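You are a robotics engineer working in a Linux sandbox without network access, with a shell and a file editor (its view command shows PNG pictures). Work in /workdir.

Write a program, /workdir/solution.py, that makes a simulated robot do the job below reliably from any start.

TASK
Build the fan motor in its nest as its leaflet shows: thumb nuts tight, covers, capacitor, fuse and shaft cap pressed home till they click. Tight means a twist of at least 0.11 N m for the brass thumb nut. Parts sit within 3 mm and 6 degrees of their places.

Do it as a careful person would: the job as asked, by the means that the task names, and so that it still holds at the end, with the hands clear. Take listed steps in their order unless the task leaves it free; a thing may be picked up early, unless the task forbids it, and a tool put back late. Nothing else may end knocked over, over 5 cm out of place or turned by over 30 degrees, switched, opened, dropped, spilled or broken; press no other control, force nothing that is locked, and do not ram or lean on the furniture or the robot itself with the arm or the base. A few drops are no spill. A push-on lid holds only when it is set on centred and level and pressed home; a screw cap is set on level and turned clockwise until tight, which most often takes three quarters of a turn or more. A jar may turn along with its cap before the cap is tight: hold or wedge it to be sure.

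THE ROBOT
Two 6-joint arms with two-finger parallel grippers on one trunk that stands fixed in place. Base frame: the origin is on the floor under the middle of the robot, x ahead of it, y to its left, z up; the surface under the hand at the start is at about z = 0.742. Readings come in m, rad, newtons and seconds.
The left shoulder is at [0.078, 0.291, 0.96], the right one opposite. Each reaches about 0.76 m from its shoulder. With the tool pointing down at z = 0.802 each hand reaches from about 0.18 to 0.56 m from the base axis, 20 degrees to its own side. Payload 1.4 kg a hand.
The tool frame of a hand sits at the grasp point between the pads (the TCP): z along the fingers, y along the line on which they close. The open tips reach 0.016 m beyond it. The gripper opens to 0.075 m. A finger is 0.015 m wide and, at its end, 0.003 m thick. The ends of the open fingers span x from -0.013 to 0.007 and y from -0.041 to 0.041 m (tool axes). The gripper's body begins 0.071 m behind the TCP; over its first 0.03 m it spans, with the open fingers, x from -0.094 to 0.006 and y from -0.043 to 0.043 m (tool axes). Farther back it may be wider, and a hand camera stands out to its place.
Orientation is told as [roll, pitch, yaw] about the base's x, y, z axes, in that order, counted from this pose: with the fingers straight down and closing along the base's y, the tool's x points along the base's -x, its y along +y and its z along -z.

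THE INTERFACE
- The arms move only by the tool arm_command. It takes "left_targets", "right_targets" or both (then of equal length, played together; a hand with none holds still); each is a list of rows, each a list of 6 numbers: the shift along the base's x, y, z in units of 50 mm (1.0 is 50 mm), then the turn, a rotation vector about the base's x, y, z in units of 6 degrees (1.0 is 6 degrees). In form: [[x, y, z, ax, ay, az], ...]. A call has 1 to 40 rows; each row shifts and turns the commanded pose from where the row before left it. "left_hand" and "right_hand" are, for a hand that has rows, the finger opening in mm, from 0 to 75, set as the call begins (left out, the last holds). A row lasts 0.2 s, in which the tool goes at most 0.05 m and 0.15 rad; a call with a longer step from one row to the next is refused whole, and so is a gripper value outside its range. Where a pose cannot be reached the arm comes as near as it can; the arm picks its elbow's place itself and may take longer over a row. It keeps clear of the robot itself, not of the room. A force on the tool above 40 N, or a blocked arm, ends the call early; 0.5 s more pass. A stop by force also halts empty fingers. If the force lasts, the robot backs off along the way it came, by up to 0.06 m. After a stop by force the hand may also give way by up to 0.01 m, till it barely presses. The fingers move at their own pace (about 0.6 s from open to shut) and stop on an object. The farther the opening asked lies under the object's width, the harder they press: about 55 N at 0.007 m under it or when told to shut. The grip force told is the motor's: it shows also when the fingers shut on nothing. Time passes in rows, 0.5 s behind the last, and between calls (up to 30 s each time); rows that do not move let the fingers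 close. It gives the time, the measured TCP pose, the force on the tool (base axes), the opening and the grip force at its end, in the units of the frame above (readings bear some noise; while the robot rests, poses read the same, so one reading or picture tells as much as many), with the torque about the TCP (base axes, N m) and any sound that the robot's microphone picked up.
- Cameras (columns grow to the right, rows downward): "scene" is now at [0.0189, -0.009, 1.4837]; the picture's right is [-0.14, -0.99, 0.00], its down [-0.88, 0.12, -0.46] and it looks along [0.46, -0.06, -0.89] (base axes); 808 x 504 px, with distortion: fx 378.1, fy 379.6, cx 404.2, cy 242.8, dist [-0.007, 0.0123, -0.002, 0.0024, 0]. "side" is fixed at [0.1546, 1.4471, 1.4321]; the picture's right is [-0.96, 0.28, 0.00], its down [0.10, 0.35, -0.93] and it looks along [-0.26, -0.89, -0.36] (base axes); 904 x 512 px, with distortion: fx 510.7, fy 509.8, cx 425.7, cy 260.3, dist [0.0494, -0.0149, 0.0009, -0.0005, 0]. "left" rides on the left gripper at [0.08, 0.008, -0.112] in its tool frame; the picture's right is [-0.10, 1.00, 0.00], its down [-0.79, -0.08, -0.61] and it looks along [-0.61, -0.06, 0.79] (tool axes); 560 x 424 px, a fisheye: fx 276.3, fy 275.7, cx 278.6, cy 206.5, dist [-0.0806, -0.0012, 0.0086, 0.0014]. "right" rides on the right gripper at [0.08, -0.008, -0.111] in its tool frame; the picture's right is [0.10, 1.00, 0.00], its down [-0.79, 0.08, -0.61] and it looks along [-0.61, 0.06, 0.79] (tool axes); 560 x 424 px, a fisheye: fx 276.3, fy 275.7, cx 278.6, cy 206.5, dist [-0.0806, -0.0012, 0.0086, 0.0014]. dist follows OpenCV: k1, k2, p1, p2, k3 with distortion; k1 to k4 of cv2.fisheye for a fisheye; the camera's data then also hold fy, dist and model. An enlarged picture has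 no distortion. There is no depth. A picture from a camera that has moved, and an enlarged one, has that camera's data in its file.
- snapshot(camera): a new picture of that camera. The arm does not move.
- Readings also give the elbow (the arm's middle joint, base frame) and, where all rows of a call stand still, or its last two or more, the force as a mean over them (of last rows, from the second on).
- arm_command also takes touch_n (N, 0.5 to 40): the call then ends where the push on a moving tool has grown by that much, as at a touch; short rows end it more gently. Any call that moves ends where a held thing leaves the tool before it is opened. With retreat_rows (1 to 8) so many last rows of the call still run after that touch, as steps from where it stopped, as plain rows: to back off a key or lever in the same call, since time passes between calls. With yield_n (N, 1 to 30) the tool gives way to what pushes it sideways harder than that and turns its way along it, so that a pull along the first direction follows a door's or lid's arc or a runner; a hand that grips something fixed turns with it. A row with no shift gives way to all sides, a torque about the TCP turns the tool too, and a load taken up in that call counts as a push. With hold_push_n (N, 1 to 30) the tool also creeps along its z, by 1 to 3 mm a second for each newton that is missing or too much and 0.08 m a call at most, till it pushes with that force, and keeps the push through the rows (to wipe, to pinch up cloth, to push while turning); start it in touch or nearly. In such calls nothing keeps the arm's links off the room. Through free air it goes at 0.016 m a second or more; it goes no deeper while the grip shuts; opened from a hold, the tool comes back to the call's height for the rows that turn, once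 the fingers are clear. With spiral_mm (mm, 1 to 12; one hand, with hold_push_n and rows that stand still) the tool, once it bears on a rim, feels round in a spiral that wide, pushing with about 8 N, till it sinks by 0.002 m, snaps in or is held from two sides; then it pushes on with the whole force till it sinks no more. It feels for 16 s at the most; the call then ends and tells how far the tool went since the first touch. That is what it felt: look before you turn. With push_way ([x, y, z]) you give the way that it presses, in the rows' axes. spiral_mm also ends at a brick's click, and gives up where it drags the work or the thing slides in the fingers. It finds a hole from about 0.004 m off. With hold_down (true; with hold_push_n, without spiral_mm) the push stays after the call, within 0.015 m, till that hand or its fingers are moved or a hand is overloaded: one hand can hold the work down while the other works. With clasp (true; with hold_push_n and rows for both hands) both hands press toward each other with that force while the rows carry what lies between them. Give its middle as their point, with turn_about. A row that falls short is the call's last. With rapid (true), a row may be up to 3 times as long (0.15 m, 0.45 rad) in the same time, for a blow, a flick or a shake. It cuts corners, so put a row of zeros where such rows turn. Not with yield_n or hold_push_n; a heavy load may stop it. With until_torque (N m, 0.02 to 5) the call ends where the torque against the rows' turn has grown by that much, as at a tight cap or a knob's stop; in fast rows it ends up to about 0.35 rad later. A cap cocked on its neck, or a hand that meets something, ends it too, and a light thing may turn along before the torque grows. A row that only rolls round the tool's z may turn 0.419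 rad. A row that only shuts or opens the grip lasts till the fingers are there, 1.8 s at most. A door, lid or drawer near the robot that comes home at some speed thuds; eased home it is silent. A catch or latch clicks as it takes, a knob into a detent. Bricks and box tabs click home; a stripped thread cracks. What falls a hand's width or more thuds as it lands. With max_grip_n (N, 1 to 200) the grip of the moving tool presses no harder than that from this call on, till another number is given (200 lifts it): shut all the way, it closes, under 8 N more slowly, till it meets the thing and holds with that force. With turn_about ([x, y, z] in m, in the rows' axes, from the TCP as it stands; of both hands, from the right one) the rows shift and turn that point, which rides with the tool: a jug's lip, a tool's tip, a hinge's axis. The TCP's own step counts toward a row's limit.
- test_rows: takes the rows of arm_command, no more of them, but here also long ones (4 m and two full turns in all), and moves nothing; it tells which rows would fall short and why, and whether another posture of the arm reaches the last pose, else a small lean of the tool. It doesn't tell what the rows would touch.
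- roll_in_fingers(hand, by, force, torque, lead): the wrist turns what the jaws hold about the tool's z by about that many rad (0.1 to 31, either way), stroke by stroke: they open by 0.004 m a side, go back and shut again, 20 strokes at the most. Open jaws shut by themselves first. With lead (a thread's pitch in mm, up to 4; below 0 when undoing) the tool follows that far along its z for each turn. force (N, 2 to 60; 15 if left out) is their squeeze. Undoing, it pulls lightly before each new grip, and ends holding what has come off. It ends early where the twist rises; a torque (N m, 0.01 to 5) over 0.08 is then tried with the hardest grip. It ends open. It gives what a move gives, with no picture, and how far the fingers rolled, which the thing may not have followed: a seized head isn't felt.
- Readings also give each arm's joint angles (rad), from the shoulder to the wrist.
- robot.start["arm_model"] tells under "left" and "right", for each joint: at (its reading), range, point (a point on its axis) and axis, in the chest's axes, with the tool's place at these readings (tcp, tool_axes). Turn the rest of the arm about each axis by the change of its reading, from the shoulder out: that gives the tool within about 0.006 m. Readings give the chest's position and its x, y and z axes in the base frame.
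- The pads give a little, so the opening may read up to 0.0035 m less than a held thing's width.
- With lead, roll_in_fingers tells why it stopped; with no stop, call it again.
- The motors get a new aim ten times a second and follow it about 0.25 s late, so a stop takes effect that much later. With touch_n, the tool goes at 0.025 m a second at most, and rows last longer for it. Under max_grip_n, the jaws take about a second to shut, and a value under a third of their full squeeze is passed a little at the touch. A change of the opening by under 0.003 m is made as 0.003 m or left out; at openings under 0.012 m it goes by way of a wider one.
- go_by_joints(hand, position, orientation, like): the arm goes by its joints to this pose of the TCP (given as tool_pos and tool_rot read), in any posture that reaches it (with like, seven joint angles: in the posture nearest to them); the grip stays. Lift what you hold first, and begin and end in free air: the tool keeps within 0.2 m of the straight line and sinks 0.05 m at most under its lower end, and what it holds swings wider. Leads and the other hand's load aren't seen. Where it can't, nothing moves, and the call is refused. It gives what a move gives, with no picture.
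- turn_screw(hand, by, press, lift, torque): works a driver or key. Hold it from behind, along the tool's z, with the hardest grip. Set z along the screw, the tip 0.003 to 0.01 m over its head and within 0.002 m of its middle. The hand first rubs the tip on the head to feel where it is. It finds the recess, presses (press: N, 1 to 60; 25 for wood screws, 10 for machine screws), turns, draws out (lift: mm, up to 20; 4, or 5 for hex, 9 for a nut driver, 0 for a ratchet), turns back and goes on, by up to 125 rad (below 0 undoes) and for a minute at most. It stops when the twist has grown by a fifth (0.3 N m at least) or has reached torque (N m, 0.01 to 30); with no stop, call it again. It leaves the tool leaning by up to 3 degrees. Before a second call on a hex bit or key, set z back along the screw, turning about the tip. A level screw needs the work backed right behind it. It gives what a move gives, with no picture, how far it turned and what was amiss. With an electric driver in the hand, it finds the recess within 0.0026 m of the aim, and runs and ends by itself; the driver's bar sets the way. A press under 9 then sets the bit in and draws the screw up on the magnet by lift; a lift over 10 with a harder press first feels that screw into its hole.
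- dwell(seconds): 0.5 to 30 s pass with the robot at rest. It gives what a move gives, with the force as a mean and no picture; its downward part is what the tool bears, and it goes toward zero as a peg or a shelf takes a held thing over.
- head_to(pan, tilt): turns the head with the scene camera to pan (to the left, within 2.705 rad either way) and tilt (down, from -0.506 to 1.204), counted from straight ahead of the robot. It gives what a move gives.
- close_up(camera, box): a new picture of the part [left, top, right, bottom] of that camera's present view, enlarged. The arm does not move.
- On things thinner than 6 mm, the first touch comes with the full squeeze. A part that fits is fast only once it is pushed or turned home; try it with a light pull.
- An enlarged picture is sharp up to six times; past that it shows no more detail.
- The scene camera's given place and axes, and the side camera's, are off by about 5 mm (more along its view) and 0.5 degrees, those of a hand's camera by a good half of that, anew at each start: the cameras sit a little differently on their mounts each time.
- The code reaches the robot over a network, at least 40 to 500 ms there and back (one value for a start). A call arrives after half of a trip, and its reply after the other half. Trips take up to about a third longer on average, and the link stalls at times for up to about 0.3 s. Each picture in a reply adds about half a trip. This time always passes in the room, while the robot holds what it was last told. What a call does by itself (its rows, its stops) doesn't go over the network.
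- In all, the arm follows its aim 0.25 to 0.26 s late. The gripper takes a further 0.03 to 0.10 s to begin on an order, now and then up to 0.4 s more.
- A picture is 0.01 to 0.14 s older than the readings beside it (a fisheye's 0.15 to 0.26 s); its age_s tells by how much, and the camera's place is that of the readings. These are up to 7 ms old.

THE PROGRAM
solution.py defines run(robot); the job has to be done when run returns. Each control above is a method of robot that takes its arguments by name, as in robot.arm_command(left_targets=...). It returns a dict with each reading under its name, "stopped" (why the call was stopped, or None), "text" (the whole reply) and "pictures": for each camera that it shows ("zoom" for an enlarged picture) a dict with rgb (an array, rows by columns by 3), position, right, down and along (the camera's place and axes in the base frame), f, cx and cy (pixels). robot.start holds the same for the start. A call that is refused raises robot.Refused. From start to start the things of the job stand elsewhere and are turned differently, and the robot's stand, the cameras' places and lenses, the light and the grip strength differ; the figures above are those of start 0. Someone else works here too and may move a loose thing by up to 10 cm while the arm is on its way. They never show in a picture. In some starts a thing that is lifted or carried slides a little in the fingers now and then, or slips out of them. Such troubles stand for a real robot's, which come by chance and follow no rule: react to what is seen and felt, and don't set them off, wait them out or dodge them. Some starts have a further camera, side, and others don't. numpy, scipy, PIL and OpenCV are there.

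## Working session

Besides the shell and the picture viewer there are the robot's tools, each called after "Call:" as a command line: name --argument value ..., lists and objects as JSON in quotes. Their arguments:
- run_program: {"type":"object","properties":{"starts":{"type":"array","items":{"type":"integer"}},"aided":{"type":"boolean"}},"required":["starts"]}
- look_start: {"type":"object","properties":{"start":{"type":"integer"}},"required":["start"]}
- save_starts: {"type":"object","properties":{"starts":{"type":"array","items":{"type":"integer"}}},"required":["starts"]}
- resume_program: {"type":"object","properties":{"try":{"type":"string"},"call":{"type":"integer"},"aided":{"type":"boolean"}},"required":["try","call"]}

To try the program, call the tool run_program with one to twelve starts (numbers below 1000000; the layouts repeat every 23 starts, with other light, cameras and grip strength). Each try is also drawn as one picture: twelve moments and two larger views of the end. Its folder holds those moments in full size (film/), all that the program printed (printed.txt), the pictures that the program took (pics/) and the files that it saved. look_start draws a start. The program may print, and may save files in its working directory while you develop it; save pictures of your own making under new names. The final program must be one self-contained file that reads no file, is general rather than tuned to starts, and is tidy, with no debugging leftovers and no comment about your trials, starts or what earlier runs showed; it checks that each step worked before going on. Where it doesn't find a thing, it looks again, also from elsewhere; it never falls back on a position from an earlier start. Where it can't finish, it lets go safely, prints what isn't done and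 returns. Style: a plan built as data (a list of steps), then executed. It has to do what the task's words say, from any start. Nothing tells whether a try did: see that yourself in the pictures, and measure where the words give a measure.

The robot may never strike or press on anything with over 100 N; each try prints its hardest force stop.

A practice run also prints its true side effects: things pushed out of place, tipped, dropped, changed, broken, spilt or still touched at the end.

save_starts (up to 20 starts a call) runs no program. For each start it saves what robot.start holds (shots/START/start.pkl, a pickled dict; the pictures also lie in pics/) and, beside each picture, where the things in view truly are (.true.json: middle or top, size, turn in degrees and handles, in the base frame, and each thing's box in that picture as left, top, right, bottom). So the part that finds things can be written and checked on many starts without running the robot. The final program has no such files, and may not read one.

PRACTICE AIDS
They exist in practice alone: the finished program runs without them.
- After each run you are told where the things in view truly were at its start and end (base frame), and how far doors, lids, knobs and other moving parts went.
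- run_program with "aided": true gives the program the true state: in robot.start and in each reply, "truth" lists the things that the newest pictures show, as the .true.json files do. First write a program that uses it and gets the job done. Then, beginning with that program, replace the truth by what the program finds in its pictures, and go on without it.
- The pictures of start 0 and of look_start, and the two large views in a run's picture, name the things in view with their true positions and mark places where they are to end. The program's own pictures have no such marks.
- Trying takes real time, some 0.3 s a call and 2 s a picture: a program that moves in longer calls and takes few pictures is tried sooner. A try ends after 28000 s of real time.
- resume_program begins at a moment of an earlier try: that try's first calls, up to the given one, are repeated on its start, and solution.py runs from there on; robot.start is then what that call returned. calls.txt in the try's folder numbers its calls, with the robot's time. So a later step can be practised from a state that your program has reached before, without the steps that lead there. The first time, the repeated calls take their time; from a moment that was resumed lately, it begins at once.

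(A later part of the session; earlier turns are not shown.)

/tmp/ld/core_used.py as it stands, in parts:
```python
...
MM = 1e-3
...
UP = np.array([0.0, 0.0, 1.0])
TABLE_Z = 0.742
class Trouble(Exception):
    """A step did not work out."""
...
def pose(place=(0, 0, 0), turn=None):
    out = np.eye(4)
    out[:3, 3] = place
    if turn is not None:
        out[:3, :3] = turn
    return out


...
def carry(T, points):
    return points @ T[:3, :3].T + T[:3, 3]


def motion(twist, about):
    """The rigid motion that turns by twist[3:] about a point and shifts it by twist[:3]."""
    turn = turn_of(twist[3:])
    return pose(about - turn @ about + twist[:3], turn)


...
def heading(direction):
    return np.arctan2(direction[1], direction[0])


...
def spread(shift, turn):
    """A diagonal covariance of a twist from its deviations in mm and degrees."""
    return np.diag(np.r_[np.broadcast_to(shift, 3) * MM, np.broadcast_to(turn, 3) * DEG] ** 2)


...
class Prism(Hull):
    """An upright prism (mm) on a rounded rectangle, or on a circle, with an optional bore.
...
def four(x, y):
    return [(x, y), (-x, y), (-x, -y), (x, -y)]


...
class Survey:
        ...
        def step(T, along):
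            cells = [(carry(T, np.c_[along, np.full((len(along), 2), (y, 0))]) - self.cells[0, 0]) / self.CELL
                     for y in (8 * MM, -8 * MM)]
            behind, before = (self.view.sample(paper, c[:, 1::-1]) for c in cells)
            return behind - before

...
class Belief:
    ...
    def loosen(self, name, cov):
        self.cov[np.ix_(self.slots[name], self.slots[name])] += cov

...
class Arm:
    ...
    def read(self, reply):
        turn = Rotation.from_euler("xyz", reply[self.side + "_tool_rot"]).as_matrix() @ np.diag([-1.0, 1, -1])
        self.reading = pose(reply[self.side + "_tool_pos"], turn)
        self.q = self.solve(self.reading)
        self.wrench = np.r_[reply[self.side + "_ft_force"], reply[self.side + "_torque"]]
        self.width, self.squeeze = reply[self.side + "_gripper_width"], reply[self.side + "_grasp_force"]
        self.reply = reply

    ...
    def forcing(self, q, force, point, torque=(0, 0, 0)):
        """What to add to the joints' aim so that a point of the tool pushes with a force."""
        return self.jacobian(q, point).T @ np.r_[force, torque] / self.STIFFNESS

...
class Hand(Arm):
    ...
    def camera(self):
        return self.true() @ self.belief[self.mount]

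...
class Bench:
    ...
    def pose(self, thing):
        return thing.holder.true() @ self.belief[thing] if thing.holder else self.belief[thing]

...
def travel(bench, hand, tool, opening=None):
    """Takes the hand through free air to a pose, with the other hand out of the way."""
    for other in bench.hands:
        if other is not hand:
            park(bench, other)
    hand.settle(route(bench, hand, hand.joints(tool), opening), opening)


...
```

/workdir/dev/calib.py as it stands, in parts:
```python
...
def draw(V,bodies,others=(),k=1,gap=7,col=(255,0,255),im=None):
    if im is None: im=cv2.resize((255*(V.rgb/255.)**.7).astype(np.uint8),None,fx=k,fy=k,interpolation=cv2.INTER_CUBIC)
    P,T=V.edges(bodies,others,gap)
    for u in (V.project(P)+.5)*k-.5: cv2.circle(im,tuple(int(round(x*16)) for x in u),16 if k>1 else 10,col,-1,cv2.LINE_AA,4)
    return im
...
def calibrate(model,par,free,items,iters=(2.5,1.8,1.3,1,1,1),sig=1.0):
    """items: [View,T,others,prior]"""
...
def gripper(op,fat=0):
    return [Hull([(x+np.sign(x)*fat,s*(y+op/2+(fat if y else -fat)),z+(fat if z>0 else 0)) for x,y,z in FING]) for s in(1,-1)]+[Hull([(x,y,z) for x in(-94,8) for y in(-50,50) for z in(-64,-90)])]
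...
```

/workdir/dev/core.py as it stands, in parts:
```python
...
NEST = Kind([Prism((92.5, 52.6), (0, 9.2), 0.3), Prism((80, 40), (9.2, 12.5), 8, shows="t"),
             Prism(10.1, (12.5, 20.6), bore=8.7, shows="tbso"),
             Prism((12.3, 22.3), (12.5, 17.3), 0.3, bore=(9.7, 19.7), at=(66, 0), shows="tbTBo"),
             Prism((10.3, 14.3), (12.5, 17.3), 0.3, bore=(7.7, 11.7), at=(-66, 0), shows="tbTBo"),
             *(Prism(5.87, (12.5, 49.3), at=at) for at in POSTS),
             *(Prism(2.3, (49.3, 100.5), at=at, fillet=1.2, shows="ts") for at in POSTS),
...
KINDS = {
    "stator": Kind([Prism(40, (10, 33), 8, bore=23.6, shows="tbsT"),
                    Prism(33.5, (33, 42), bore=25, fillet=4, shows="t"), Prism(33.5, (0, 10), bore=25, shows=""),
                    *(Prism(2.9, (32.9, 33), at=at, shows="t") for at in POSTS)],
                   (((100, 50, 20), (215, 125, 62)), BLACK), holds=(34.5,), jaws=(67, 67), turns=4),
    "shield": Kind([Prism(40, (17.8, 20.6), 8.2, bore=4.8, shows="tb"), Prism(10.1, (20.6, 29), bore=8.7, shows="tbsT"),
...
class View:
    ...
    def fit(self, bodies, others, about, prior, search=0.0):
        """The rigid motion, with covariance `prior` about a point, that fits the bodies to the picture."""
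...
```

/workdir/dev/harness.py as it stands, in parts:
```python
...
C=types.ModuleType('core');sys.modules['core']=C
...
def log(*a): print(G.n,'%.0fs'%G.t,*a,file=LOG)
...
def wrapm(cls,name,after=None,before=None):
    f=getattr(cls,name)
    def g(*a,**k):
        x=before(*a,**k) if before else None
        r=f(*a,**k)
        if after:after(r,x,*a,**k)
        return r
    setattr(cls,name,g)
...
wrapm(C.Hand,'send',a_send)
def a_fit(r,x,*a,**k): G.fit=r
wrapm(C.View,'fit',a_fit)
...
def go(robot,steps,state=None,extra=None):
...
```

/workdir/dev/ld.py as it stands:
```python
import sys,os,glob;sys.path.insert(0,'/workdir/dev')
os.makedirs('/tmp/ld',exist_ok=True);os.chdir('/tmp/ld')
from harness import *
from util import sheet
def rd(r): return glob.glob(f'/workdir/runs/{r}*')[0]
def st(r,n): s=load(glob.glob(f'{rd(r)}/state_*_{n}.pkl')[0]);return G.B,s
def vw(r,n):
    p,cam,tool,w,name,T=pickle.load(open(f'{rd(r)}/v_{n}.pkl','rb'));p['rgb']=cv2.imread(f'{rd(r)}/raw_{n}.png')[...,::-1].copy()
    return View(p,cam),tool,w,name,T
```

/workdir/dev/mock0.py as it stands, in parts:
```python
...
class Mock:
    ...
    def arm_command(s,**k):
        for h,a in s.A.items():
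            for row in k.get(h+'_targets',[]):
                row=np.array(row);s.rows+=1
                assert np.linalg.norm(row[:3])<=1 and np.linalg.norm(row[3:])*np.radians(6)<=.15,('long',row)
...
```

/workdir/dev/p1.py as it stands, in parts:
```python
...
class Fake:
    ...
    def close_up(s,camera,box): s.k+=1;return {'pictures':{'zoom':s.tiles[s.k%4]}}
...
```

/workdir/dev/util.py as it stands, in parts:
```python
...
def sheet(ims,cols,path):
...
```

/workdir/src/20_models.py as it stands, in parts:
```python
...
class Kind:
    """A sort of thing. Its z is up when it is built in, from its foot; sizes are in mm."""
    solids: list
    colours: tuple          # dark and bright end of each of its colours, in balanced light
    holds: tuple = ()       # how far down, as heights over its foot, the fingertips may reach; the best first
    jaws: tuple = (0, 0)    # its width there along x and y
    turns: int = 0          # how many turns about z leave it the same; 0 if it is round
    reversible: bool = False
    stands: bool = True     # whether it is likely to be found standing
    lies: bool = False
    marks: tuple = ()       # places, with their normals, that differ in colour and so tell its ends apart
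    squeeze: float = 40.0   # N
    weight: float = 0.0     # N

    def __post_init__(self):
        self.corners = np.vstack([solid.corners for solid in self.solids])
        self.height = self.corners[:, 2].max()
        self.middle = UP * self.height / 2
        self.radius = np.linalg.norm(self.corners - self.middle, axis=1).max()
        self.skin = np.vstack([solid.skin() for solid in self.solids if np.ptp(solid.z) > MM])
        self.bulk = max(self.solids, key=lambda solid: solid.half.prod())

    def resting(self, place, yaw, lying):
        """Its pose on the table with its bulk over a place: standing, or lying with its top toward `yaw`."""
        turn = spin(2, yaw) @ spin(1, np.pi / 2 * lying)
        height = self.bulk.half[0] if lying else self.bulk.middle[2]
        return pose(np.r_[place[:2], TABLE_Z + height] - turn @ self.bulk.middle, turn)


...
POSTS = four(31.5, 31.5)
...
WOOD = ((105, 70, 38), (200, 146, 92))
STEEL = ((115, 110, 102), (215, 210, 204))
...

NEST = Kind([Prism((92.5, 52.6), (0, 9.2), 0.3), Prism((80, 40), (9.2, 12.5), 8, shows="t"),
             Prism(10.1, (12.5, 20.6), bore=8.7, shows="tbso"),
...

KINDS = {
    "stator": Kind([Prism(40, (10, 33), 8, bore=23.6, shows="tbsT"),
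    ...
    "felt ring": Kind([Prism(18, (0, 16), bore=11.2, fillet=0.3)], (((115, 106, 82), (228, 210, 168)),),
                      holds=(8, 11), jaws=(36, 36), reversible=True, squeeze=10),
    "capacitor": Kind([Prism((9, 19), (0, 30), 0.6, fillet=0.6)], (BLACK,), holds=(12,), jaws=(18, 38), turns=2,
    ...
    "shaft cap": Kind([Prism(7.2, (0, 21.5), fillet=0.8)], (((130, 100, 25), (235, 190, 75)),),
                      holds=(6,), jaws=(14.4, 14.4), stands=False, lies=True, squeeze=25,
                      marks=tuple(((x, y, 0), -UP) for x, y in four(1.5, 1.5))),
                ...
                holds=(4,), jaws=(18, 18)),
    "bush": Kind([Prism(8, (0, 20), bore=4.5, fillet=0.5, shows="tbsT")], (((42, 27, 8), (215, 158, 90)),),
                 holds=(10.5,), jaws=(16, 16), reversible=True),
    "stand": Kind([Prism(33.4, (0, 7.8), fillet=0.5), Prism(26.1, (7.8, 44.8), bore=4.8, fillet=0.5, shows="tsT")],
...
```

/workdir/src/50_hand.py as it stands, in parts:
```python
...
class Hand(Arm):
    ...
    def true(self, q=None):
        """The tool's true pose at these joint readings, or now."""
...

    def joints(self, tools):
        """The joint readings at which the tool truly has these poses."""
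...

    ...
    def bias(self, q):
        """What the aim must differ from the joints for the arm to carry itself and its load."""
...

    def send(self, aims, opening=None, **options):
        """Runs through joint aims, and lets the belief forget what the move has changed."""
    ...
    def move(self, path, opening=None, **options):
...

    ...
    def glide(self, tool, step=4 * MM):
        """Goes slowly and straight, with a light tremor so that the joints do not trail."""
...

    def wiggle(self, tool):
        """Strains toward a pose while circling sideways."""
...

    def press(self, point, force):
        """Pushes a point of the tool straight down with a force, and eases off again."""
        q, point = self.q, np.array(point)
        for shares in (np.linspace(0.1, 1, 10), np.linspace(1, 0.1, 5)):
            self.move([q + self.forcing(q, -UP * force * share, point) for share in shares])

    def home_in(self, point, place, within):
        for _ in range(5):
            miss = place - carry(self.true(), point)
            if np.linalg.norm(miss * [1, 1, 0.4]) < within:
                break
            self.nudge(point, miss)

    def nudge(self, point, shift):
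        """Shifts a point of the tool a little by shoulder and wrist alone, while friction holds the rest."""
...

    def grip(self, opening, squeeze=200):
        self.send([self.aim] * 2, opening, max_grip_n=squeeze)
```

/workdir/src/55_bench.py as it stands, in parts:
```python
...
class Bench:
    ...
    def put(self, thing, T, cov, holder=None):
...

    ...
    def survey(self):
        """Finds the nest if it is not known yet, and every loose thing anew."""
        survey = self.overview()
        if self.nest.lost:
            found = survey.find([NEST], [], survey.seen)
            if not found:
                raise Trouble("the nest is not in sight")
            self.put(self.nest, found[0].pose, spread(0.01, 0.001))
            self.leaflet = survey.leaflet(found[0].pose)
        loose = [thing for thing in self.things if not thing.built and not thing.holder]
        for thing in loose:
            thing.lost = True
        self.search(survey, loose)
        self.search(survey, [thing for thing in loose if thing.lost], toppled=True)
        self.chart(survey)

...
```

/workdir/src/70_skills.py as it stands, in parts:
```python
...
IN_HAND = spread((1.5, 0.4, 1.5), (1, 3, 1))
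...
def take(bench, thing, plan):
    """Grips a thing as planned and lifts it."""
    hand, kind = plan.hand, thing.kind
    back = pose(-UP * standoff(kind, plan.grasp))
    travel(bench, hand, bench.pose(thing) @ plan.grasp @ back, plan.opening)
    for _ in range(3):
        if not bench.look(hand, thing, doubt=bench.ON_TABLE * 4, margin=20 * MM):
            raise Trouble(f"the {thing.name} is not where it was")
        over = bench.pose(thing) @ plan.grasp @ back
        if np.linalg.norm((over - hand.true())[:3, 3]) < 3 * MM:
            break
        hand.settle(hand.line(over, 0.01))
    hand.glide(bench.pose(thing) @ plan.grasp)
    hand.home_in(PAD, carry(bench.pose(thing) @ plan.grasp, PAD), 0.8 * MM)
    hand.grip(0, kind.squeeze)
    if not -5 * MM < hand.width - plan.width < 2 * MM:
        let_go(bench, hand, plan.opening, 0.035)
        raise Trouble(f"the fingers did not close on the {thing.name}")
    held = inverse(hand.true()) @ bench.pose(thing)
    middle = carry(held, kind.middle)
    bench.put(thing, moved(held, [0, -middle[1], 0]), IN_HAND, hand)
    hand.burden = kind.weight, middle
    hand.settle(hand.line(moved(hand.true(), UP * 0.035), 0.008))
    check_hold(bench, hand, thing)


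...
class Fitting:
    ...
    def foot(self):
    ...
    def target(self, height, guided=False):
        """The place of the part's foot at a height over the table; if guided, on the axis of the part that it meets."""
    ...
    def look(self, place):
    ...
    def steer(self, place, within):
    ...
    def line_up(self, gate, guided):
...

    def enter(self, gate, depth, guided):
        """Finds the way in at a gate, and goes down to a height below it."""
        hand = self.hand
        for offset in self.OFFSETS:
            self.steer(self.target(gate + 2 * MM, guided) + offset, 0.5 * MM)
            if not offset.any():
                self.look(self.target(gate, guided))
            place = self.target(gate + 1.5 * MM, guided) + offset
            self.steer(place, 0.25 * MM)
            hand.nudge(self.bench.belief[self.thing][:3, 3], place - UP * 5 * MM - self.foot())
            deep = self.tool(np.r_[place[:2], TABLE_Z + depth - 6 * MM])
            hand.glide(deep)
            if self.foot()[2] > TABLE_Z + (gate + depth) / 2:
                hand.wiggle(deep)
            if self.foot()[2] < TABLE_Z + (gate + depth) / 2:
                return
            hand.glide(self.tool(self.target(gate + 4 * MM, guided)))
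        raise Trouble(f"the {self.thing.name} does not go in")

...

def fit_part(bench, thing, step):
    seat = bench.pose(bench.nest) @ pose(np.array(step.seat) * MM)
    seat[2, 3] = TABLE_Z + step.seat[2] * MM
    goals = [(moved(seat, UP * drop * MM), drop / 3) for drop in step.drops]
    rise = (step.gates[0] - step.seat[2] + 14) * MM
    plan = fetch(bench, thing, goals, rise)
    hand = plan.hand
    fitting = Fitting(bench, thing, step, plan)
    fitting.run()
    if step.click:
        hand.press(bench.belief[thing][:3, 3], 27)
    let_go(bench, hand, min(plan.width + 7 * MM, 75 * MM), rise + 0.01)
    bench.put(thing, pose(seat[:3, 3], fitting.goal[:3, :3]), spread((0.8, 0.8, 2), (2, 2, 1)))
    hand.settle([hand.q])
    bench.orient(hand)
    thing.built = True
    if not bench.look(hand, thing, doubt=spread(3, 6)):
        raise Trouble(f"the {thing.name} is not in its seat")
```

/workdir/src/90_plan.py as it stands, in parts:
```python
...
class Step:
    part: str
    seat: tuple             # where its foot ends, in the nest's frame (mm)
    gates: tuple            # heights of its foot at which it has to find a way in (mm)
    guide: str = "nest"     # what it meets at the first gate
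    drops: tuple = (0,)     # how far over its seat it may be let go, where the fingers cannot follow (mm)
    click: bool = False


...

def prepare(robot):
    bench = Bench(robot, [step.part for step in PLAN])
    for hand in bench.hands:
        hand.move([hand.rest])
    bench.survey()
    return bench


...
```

View /workdir/pics/a.png

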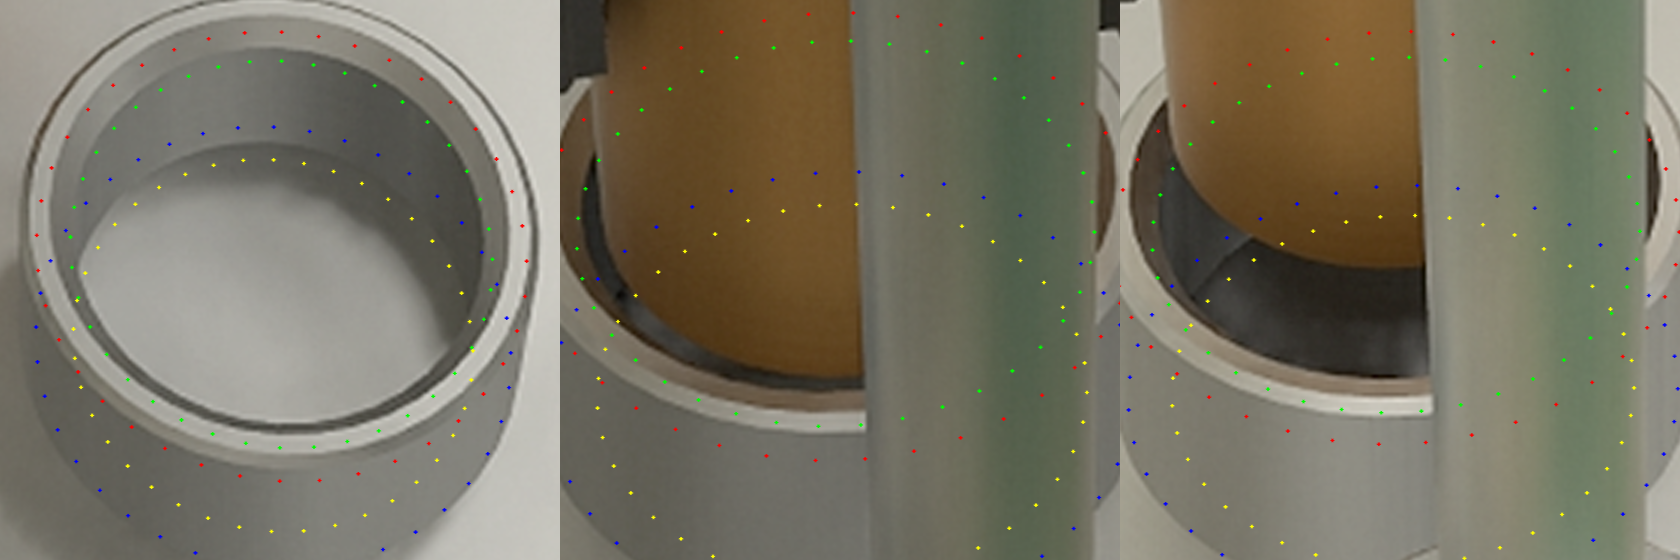

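```bash
cd /workdir && cat > solution.py <<'E'
import numpy as np,cv2
def run(robot):
    def show(r,t): print(t,np.round(np.array(r['left_tool_pos'])*1e3,1),r['left_ft_force'],r['left_gripper_width'])
    ims=[]
    def pic(): ims.append(robot.close_up(camera='left',box=[230,120,330,220])['pictures']['zoom']['rgb'][::-1,::-1,::-1])
    show(robot.start,'start');pic()
    for k in range(4):
        show(robot.arm_command(left_targets=[[0,0,-.12,0,0,0]]*2),k)
    pic()
    r=robot.arm_command(left_targets=[[0,0,.25,0,0,0]]*4);show(r,'up')
    r=robot.arm_command(left_targets=[[0,0,0,0,0,0]]*4,left_hand=24);show(r,'open');pic();print(r['text'][-600:]);print([k for k in r])
    cv2.imwrite('/workdir/pics/a.png',np.hstack(ims))
E
```

```text
(no output)
```

Call:
resume_program --try "010_start0" --call 43

```text
start 0: the program ran to its end; ended at 89 s after 9 calls; force stops 0; side effects: none; picture: runs/012_start0/film.png
truly, at the start (base frame, m): stator middle [0.415, 0.197, 0.763], turned 93.0 degrees; rotor middle [0.228, -0.089, 0.809], turned 179.0 degrees; front motor shield middle [0.378, -0.149, 0.756], turned -91.0 degrees; bronze bush middle [0.33, 0.227, 0.752], turned -24.0 degrees; felt ring middle [0.327, 0.165, 0.75], turned 34.0 degrees; red spacer middle [0.456, -0.113, 0.748], turned -16.0 degrees; bronze bush middle [0.535, 0.214, 0.752], turned -158.0 degrees; felt ring middle [0.258, 0.174, 0.75], turned -10.0 degrees; red spacer middle [0.49, 0.253, 0.748], turned -175.0 degrees; brass thumb nut middle [0.524, 0.01, 0.749], turned 156.0 degrees; brass thumb nut middle [0.532, -0.271, 0.749], turned -44.0 degrees; brass thumb nut middle [0.5, -0.114, 0.749], turned 82.0 degrees; brass thumb nut middle [0.311, -0.07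, 0.749], turned 128.0 degrees; black bearing cover middle [0.31, 0.086, 0.754], turned -167.0 degrees; blue bearing cover middle [0.259, -0.18, 0.754], turned 12.0 degrees; black capacitor middle [0.289, 0.002, 0.751], turned 65.0 degrees
truly, at the end (base frame, m): stator middle [0.415, 0.197, 0.763], turned 93.0 degrees; rotor middle [0.228, -0.089, 0.809], turned 179.0 degrees; front motor shield middle [0.378, -0.149, 0.756], turned -91.0 degrees; bronze bush middle [0.33, 0.227, 0.752], turned -24.0 degrees; felt ring middle [0.327, 0.165, 0.75], turned 34.0 degrees; red spacer middle [0.456, -0.113, 0.748], turned -16.0 degrees; bronze bush middle [0.441, 0.015, 0.766], turned 168.0 degrees; felt ring middle [0.258, 0.174, 0.75], turned -10.0 degrees; red spacer middle [0.49, 0.253, 0.748], turned -175.0 degrees; brass thumb nut middle [0.524, 0.01, 0.749], turned 156.0 degrees; brass thumb nut middle [0.532, -0.271, 0.749], turned -44.0 degrees; brass thumb nut middle [0.5, -0.114, 0.749], turned 82.0 degrees; brass thumb nut middle [0.311, -0.07, 0.749], turned 128.0 degrees; black bearing cover middle [0.31, 0.086, 0.754], turned -167.0 degrees; blue bearing cover middle [0.259, -0.18, 0.754], turned 12.0 degrees; black capacitor middle [0.289, 0.002, 0.751], turned 65.0 degrees
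start [440.9  23.1 786.5] [-2.8, 2.0, 5.1] 0.0148
0 [440.   21.9 786.3] [-2.0, 2.0, 7.0] 0.0148
1 [440.9  22.2 784.5] [-3.9, 2.5, 11.5] 0.0148
2 [441.3  21.8 781.8] [-3.8, 2.8, 14.9] 0.0148
3 [441.3  20.8 779.6] [-4.9, 3.9, 18.0] 0.0148
up [441.5  21.1 781. ] [-0.3, 0.1, 1.1] 0.0148
open [441.4  21.  780.9] [-0.1, 1.1, -0.6] 0.0238
.26, 0.745, 1.576, -0.115]
left_elbow: [0.245, 0.161, 1.1179]
right_tool_pos: [0.1078, -0.5166, 0.999]
right_tool_rot: [-0.007, 0.0, -1.354]
right_ft_force: [0.2, 0.1, 0.7]
right_mean force: [0.34, -0.4, 0.05]
right_torque: [-0.04, 0.04, 0.01]
right_gripper_width: 0.0751
right_grasp_force: 0.0
right_joint angles: [-1.349, -0.023, 0.0, 1.772, 1.393, 1.578, 0.005]
right_elbow: [0.0629, -0.3139, 1.2241]
left joints allow a turn about the tool's z of: [1.92, -2.269]
chest position: [-0.0, -0.0001, 0.96]
chest axes: [[1.0, 0.0, 0.0], [0.0, 1.0, 0.0], [0.0, 0.0, 1.0]]
head pan, tilt: [-0.136, 1.089]
['stopped', 'text', 'time_s', 'left_tool_pos', 'left_tool_rot', 'left_ft_force', 'left_mean force', 'left_torque', 'left_gripper_width', 'left_grasp_force', 'left_joint angles', 'left_elbow', 'right_tool_pos', 'right_tool_rot', 'right_ft_force', 'right_mean force', 'right_torque', 'right_gripper_width', 'right_grasp_force', 'right_joint angles', 'right_elbow', "left joints allow a turn about the tool's z of", 'chest position', 'chest axes', 'head pan, tilt', 'pictures']
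```

View /workdir/pics/a.png

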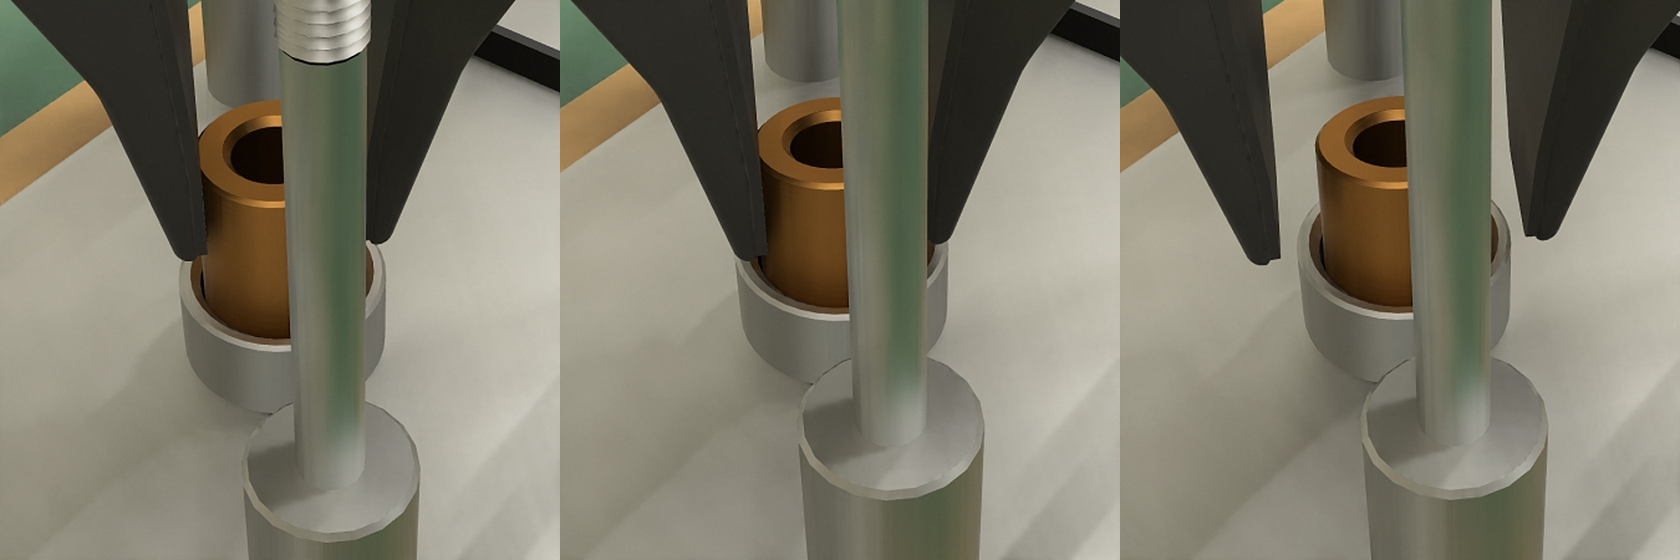

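```bash
cd /workdir
cat > dev/m4.py <<'E'
exec(open('/workdir/dev/ld.py').read())
from calib import calibrate
B,_=st('010',6);N=B.pose(B.nest)
def model(p):
    z=p['pl']
    return [Prism((p['bx'],p['by']),(0,p['bz']),0.3),Prism((p['px'],p['py']),(p['bz'],z),8,shows='t'),
     Prism(p['br'],(z,p['bt']),bore=p['bb'],fillet=.3,shows='tbs'),Prism(p['bm'],(p['bt']-.01,p['bt']),shows='t',bore=p['bm']-.01),
     Prism((p['cx'],p['cy']),(z,p['cz']),.3,bore=(p['cx']-p['cw'],p['cy']-p['cw']),at=(p['cat'],0),shows='tbTBo'),
     Prism((p['fx'],p['fy']),(z,p['cz']),.3,bore=(p['fx']-p['cw'],p['fy']-p['cw']),at=(-p['fat'],0),shows='tbTBo'),
     *(Prism(p['sr'],(z,p['sz']),at=a,fillet=.3) for a in four(31.5,31.5)),
     *(Prism(p['pr'],(p['sz'],p['tz']),at=a,shows='s') for a in four(31.5,31.5)),
     *(Prism(p['tr'],(p['tz'],p['top']),at=a,fillet=2.0,shows='ts') for a in four(31.5,31.5)),
     *NEST.solids[-12:]]
par=dict(bx=92.5,by=52.6,bz=9.2,px=80,py=40,pl=12.5,br=10.5,bt=22,bb=8.5,bm=9.5,cx=12.3,cy=22.3,cz=17.3,cw=2.6,cat=66,fat=66,fx=10.3,fy=14.3,sr=5.9,sz=49.3,pr=2.3,tz=88,tr=2.5,top=100.5)
items=[]
for r,ns in(('010',(10,12,14,25,35)),('011',(14,16,18,29,43,51))):
    for n in ns:
        V,tool,w,name,T=vw(r,n);oth=[(gripper(w)[:3],tool)]
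        f=V.fit([(NEST.solids,N)],oth,N[:3,3],spread(8,2),.03);items.append([V,f.motion@N,oth,spread(3,1)])
        if n in(25,35,29,51):
            V,*_=vw(r,n+1);V.camera=items[-1][0].camera
            items.append([V,f.motion@N,oth+([(KINDS['bush'].solids,f.motion@vw(r,n+1)[4])] if n!=51 else []),spread(.2,.05)])
par=calibrate(model,par,list(par),items,iters=(4,3,2.5,1.8,1.3,1,1,1))
from calib import draw
sheet([draw(items[k][0],[(model(par),items[k][1])],items[k][2],1)[::-1,::-1] for k in(-1,6,-2)],3,'/workdir/pics/a.png')
E
python dev/m4.py
```

```text
bx=92.45(0.04) by=52.37(0.02) bz=9.35(0.04) px=79.85(0.04) py=39.80(0.02) pl=12.73(0.04) br=10.69(0.01) bt=22.60(0.04) bb=8.50(1.00) bm=9.37(0.01) cx=12.40(0.03) cy=22.47(0.07) cz=16.74(0.06) cw=2.89(0.05) cat=65.92(0.04) fat=66.03(0.03) fx=10.44(0.03) fy=14.52(0.04) sr=6.01(0.01) sz=49.47(0.05) pr=2.32(0.00) tz=88.00(1.00) tr=2.51(0.01) top=100.46(0.05)
support [0.85 0.91 0.89 0.81 0.79 0.81 0.78 0.89 0.   0.   0.82 0.84 0.82 0.86 0.82]
```

View /workdir/pics/a.png

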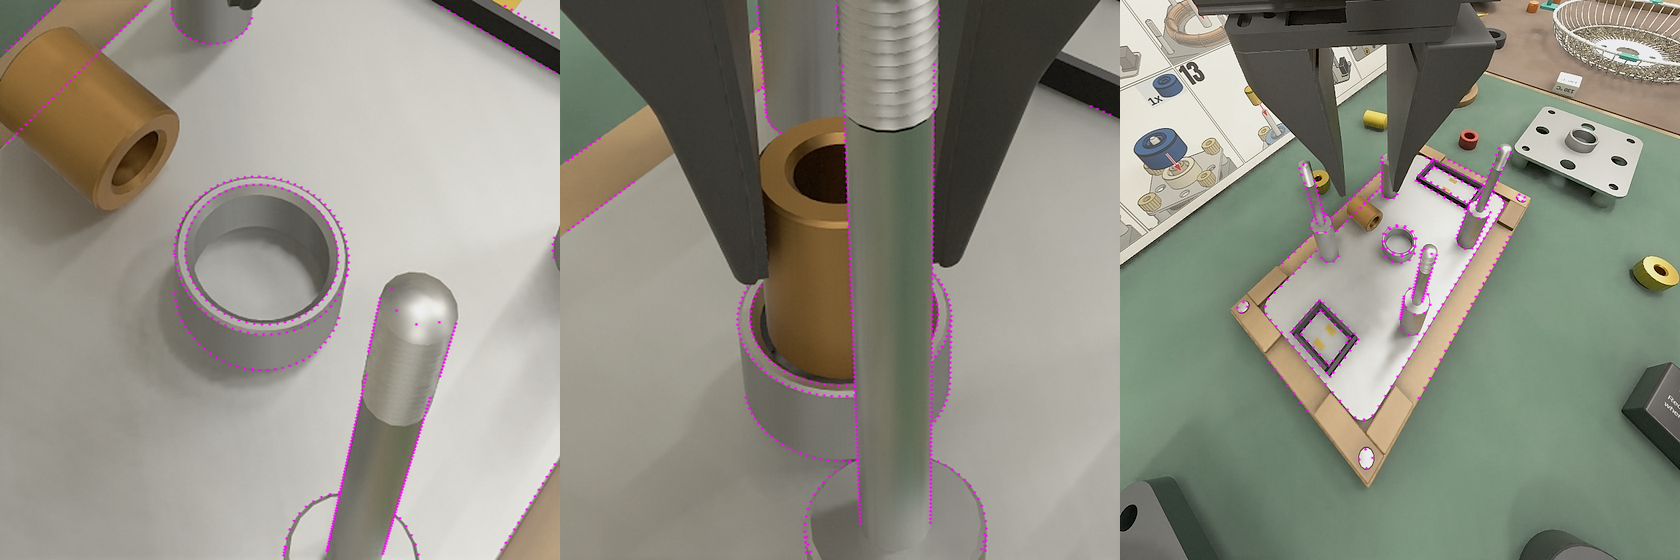

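```bash
cd /workdir && python - <<'E'
s=open('src/20_models.py').read()
a=s.index('NEST = Kind(');b=s.index('KINDS = {')
s=s[:a]+'''NEST = Kind([Prism((92.5, 52.4), (0, 9.6), 0.3), Prism((79.9, 39.8), (9.6, 13), 8, shows="t"),
             Prism(10.7, (13, 22.9), bore=8.5, fillet=0.3, mouth=0.9, shows="tbsT"),
             Prism((12.4, 22.5), (13, 17), 0.3, bore=(9.5, 19.6), at=(66, 0), shows="tbTBo"),
             Prism((10.45, 14.5), (13, 17), 0.3, bore=(7.55, 11.6), at=(-66, 0), shows="tbTBo"),
             *(Prism(6, (13, 49.8), at=at, fillet=0.3) for at in POSTS),
             *(Prism(2.32, (49.8, 88), at=at, shows="s") for at in POSTS),
             *(Prism(2.5, (88, 100.8), at=at, fillet=2, shows="tso") for at in POSTS),
             *(Prism(2.8, (12.4, 15.1), at=at, shows="t") for at in four(86.2, 46.2)),
             *(Prism((16.8, 6.4), (9.6, 12.4), 0.3, at=at, shows="") for at in four(75.7, 46.2)),
             *(Prism((6.2, 10.7), (9.6, 12.4), 0.3, at=at, shows="") for at in four(86.3, 29.1))],
            (WOOD, STEEL), turns=1)

'''+s[b:]
s=s.replace("    squeeze: float = 40.0   # N\n","    squash: float = 99.0    # how far under its width the fingers are sent\n")
s=s.replace("squeeze=10","squash=3.5").replace(", squeeze=25,",",").replace("holds=(10.5,), jaws=(16, 16)","holds=(12,), jaws=(16, 16)")
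s=s.replace('Prism(8, (0, 20), bore=4.5, fillet=0.5, shows="tbsT")','Prism(8, (0, 20), bore=4.5, fillet=0.4, mouth=0.9, shows="tbsT")')
open('src/20_models.py','w').write(s)

s=open('src/50_hand.py').read()
s=s.replace('''    def grip(self, opening, squeeze=200):
        self.send([self.aim] * 2, opening, max_grip_n=squeeze)''','''    def grip(self, opening):
        self.send([self.aim] * 2, opening)''')
a=s.index('    def press(');b=s.index('    def home_in(')
s=s[:a]+'''    def push(self, tool, point, forces):
        """Aims at a pose and pushes a point of the tool straight down on top of that, a row for each force."""
        q = self.joints(tool)
        return self.move([q + self.forcing(q, -UP * force, point) for force in forces])

'''+s[b:]
open('src/50_hand.py','w').write(s)

s=open('src/55_bench.py').read()
s=s.replace('''            self.put(self.nest, found[0].pose, spread(0.01, 0.001))
''','''            T = found[0].pose
            self.put(self.nest, NEST.resting(T[:3, 3], heading(T[:3, 0]), False), spread(0.01, 0.001))
''')
open('src/55_bench.py','w').write(s)

s=open('src/70_skills.py').read()
s=s.replace("hand.grip(0, kind.squeeze)","hand.grip(plan.width - kind.squash * MM)")
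a=s.index('    def enter(');b=s.index('def fit_part(')
s=s[:a]+'''    def off_axis(self, guided):
        return np.linalg.norm((self.foot() - self.target(0, guided))[:2])

    def enter(self, gate, guided):
        """Finds the way in at a gate."""
        hand, point = self.hand, self.bench.belief[self.thing][:3, 3]
        for offset in self.OFFSETS:
            self.steer(self.target(gate + 2.5 * MM, guided) + offset, 0.9 * MM)
            self.look(self.target(gate, guided))
            place = self.target(gate + 1.5 * MM, guided) + offset
            self.steer(place, 0.6 * MM)
            hand.nudge(point, place - UP * 5 * MM - self.foot())
            deep = self.tool(place - UP * 14 * MM)
            hand.glide(deep)
            if self.foot()[2] > TABLE_Z + gate - 3 * MM:
                hand.wiggle(deep)
            if self.foot()[2] < TABLE_Z + gate - 3 * MM:
                return
            self.look(self.target(gate, guided))
            if self.off_axis(guided) < 0.9 * MM:
                return
            hand.glide(self.tool(self.target(gate + 6 * MM, guided)))
        raise Trouble(f"the {self.thing.name} does not go in")

    def press(self, end):
        hand, point = self.hand, self.bench.belief[self.thing][:3, 3]
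        tool = self.tool(self.target(end))
        last = 0
        for force in (4, 8, 12, 16, 20, 24, 28):
            hand.push(tool, point, np.linspace(last, force, 4)[1:])
            last = force
        hand.push(tool, point, np.linspace(last, 0, 5))

    def run(self):
        bench, hand, gates = self.bench, self.hand, np.array(self.step.gates) * MM
        end = self.goal[2, 3] - TABLE_Z
        travel(bench, hand, self.tool(self.target(max(gates[0], end) + 12 * MM, True)))
        bench.belief.loosen(self.thing, IN_HAND / 4)
        self.line_up(max(gates[0], end), True)
        for k, (gate, below) in enumerate(zip(gates, [*gates[1:] + 8 * MM, -1])):
            if gate > end + MM:
                self.enter(gate, k == 0)
            hand.glide(self.tool(self.target(max(below, end - 6 * MM * (self.plan.goal[2, 3] < TABLE_Z + (self.step.seat[2] + 1) * MM)))))
        if self.step.tight:
            self.press(end)


'''+s[b:]
s=s.replace('''    if step.click:
        hand.press(bench.belief[thing][:3, 3], 27)
''','')
open('src/70_skills.py','w').write(s)
s=open('src/90_plan.py').read()
a=s.index('    click: bool');b=s.index('def prepare')
s=s[:a]+'''    tight: bool = False


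PLAN = [
    Step("fuse", (-66, 0, 13), (17,), tight=True),
    Step("capacitor", (66, 0, 13), (17,), tight=True),
    Step("bush", (0, 0, 13), (23,), tight=True),
    Step("felt ring", (0, 0, 13), (33,), drops=(10, 14)),
    Step("black cover", (0, 0, 13), (29,), "felt ring", drops=(0, 3, 6, 10), tight=True),
    Step("spacer", (0, 0, 36.6), (38,)),
    Step("stator", (0, 0, 39.8), (90.8,)),
    Step("rotor", (0, 0, 13), (49,), "spacer"),
    Step("spacer", (0, 0, 73), (148,), "rotor", drops=(0, 4, 8)),
    Step("shield", (0, 0, 73), (130, 100.8), "rotor"),
    *(Step("nut", (x, y, 97), (100.8,)) for x, y in POSTS),
    Step("bush", (0, 0, 93), (148, 103), "rotor", tight=True),
    Step("felt ring", (0, 0, 93), (113,), drops=(10,)),
    Step("blue cover", (0, 0, 93), (125, 109), "rotor", tight=True),
    Step("shaft cap", (0, 0, 135), (148,), "rotor", tight=True),
]


'''+s[b:]
open('src/90_plan.py','w').write(s)
s=open('dev/harness.py').read()
s=s.replace("def a_fit(","""NL=open('nudge.txt','w',buffering=1)
def a_nudge(r,x,h,point,shift): print(*np.round(np.r_[x[0]*1e3,(x[1]-x[0])*1e3,(h.aim-x[0])*1e3,(h.q-x[0])*1e3,h.bias(h.q)*1e3,shift*1e3,(carry(h.true(),point)-carry(h.true(x[0]),point))*1e3,h.wrench[2]],2),file=NL)
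wrapm(C.Hand,'nudge',a_nudge,lambda h,*a:(h.q,h.aim))
def a_fit(""")
open('dev/harness.py','w').write(s)
E
python dev/build.py
cat > solution.py <<'E'
import sys;sys.path.insert(0,'/workdir/dev')
from harness import *
def run(robot): go(robot,[2,3,4,5,6,7] if abs(robot.start['left_tool_pos'][0]-.2956)<1e-3 else [1,0,2,3,4,5,6,7])
E
cat > dev/l.sh <<'E'
#!/bin/bash
# l.sh RUN from to [grep -v pattern]
awk -v a=$2 -v b=$3 '$1+0>=a && $1+0<=b && $1~/^[0-9]+$/' /workdir/runs/$1*/log.txt | grep -Ev "${4:-zzzz}" | sed -E 's/^([0-9]+) [0-9]+s +/\1 /; s/ +/ /g; s/\[ /[/g; s/ \]/]/g; s/-0\. /0 /g; s/-0\.\]/0]/g; s/\. / /g; s/\.\]/]/g' | cut -c1-150
E
chmod +x dev/l.sh
```

```text
(no output)
```

Call:
run_program --starts '[0,3]'

```text
start 0: the program ran to its end; ended at 124 s after 64 calls; force stops 0; side effects: mo felt0 is still touched; picture: runs/013_start0/film.png
truly, at the start (base frame, m): stator middle [0.415, 0.197, 0.763], turned 93.0 degrees; rotor middle [0.228, -0.089, 0.809], turned 179.0 degrees; front motor shield middle [0.378, -0.149, 0.756], turned -91.0 degrees; bronze bush middle [0.33, 0.227, 0.752], turned -24.0 degrees; felt ring middle [0.327, 0.165, 0.75], turned 34.0 degrees; red spacer middle [0.456, -0.113, 0.748], turned -16.0 degrees; bronze bush middle [0.535, 0.214, 0.752], turned -158.0 degrees; felt ring middle [0.258, 0.174, 0.75], turned -10.0 degrees; red spacer middle [0.49, 0.253, 0.748], turned -175.0 degrees; brass thumb nut middle [0.524, 0.01, 0.749], turned 156.0 degrees; brass thumb nut middle [0.532, -0.271, 0.749], turned -44.0 degrees; brass thumb nut middle [0.5, -0.114, 0.749], turned 82.0 degrees; brass thumb nut middle [0.311, -0.07, 0.749], turned 128.0 degrees; black bearing cover middle [0.31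, 0.086, 0.754], turned -167.0 degrees; blue bearing cover middle [0.259, -0.18, 0.754], turned 12.0 degrees; black capacitor middle [0.289, 0.002, 0.751], turned 65.0 degrees
truly, at the end (base frame, m): stator middle [0.415, 0.197, 0.763], turned 93.0 degrees; rotor middle [0.228, -0.089, 0.809], turned 179.0 degrees; front motor shield middle [0.378, -0.149, 0.756], turned -91.0 degrees; bronze bush middle [0.33, 0.227, 0.752], turned -24.0 degrees; felt ring middle [0.319, 0.172, 0.786], turned 34.0 degrees; red spacer middle [0.456, -0.113, 0.748], turned -16.0 degrees; bronze bush middle [0.44, 0.016, 0.765], turned 172.0 degrees; felt ring middle [0.258, 0.174, 0.75], turned -10.0 degrees; red spacer middle [0.49, 0.253, 0.748], turned -175.0 degrees; brass thumb nut middle [0.524, 0.01, 0.749], turned 156.0 degrees; brass thumb nut middle [0.532, -0.271, 0.749], turned -44.0 degrees; brass thumb nut middle [0.5, -0.114, 0.749], turned 82.0 degrees; brass thumb nut middle [0.311, -0.07, 0.749], turned 128.0 degrees; black bearing cover middle [0.31, 0.086, 0.754], turned -167.0 degrees; blue bearing cover middle [0.259, -0.18, 0.754], turned 12.0 degrees; black capacitor middle [0.289, 0.002, 0.751], turned 65.0 degrees
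FAIL at call 64 Trouble('the felt ring is not in the fingers')

start 3: the program ran to its end; ended at 227 s after 125 calls; force stops 0; side effects: none; picture: runs/013_start3/film.png
truly, at the start (base frame, m): stator middle [0.432, 0.137, 0.763], turned -84.0 degrees; rotor middle [0.608, -0.015, 0.809], turned -177.0 degrees; front motor shield middle [0.414, -0.22, 0.756], turned -89.0 degrees; bronze bush middle [0.462, -0.15, 0.752], turned -112.0 degrees; felt ring middle [0.524, 0.123, 0.75], turned 88.0 degrees; red spacer middle [0.287, -0.162, 0.748], turned -127.0 degrees; bronze bush middle [0.617, 0.148, 0.752], turned -107.0 degrees; felt ring middle [0.316, 0.067, 0.75], turned 142.0 degrees; red spacer middle [0.62, 0.1, 0.748], turned 92.0 degrees; brass thumb nut middle [0.484, -0.286, 0.749], turned -50.0 degrees; brass thumb nut middle [0.571, -0.147, 0.749], turned 25.0 degrees; brass thumb nut middle [0.63, -0.151, 0.749], turned -51.0 degrees; brass thumb nut middle [0.398, -0.029, 0.749], turned 22.0 degrees; black bearing cover middle [0.333, -0.005, 0.754], turned -45.0 degrees; blue bearing cover middle [0.281, -0.3, 0.754], turned 118.0 degrees; black capacitor middle [0.295, -0.224, 0.751], turned 93.0 degrees
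truly, at the end (base frame, m): stator middle [0.432, 0.137, 0.763], turned -84.0 degrees; rotor middle [0.608, -0.015, 0.809], turned -177.0 degrees; front motor shield middle [0.414, -0.22, 0.756], turned -89.0 degrees; bronze bush middle [0.462, -0.15, 0.752], turned -112.0 degrees; felt ring middle [0.524, 0.123, 0.75], turned 88.0 degrees; red spacer middle [0.287, -0.162, 0.748], turned -127.0 degrees; bronze bush middle [0.617, 0.148, 0.752], turned -107.0 degrees; felt ring middle [0.316, 0.067, 0.75], turned 142.0 degrees; red spacer middle [0.62, 0.1, 0.748], turned 92.0 degrees; brass thumb nut middle [0.484, -0.286, 0.749], turned -50.0 degrees; brass thumb nut middle [0.571, -0.147, 0.749], turned 25.0 degrees; brass thumb nut middle [0.63, -0.151, 0.749], turned -51.0 degrees; brass thumb nut middle [0.398, -0.029, 0.749], turned 22.0 degrees; black bearing cover middle [0.333, -0.005, 0.754], turned -45.0 degrees; blue bearing cover middle [0.281, -0.3, 0.754], turned 118.0 degrees; black capacitor middle [0.491, -0.1, 0.771], turned -90.0 degrees
FAIL at call 125 Trouble('the fuse was taken up too often')
```

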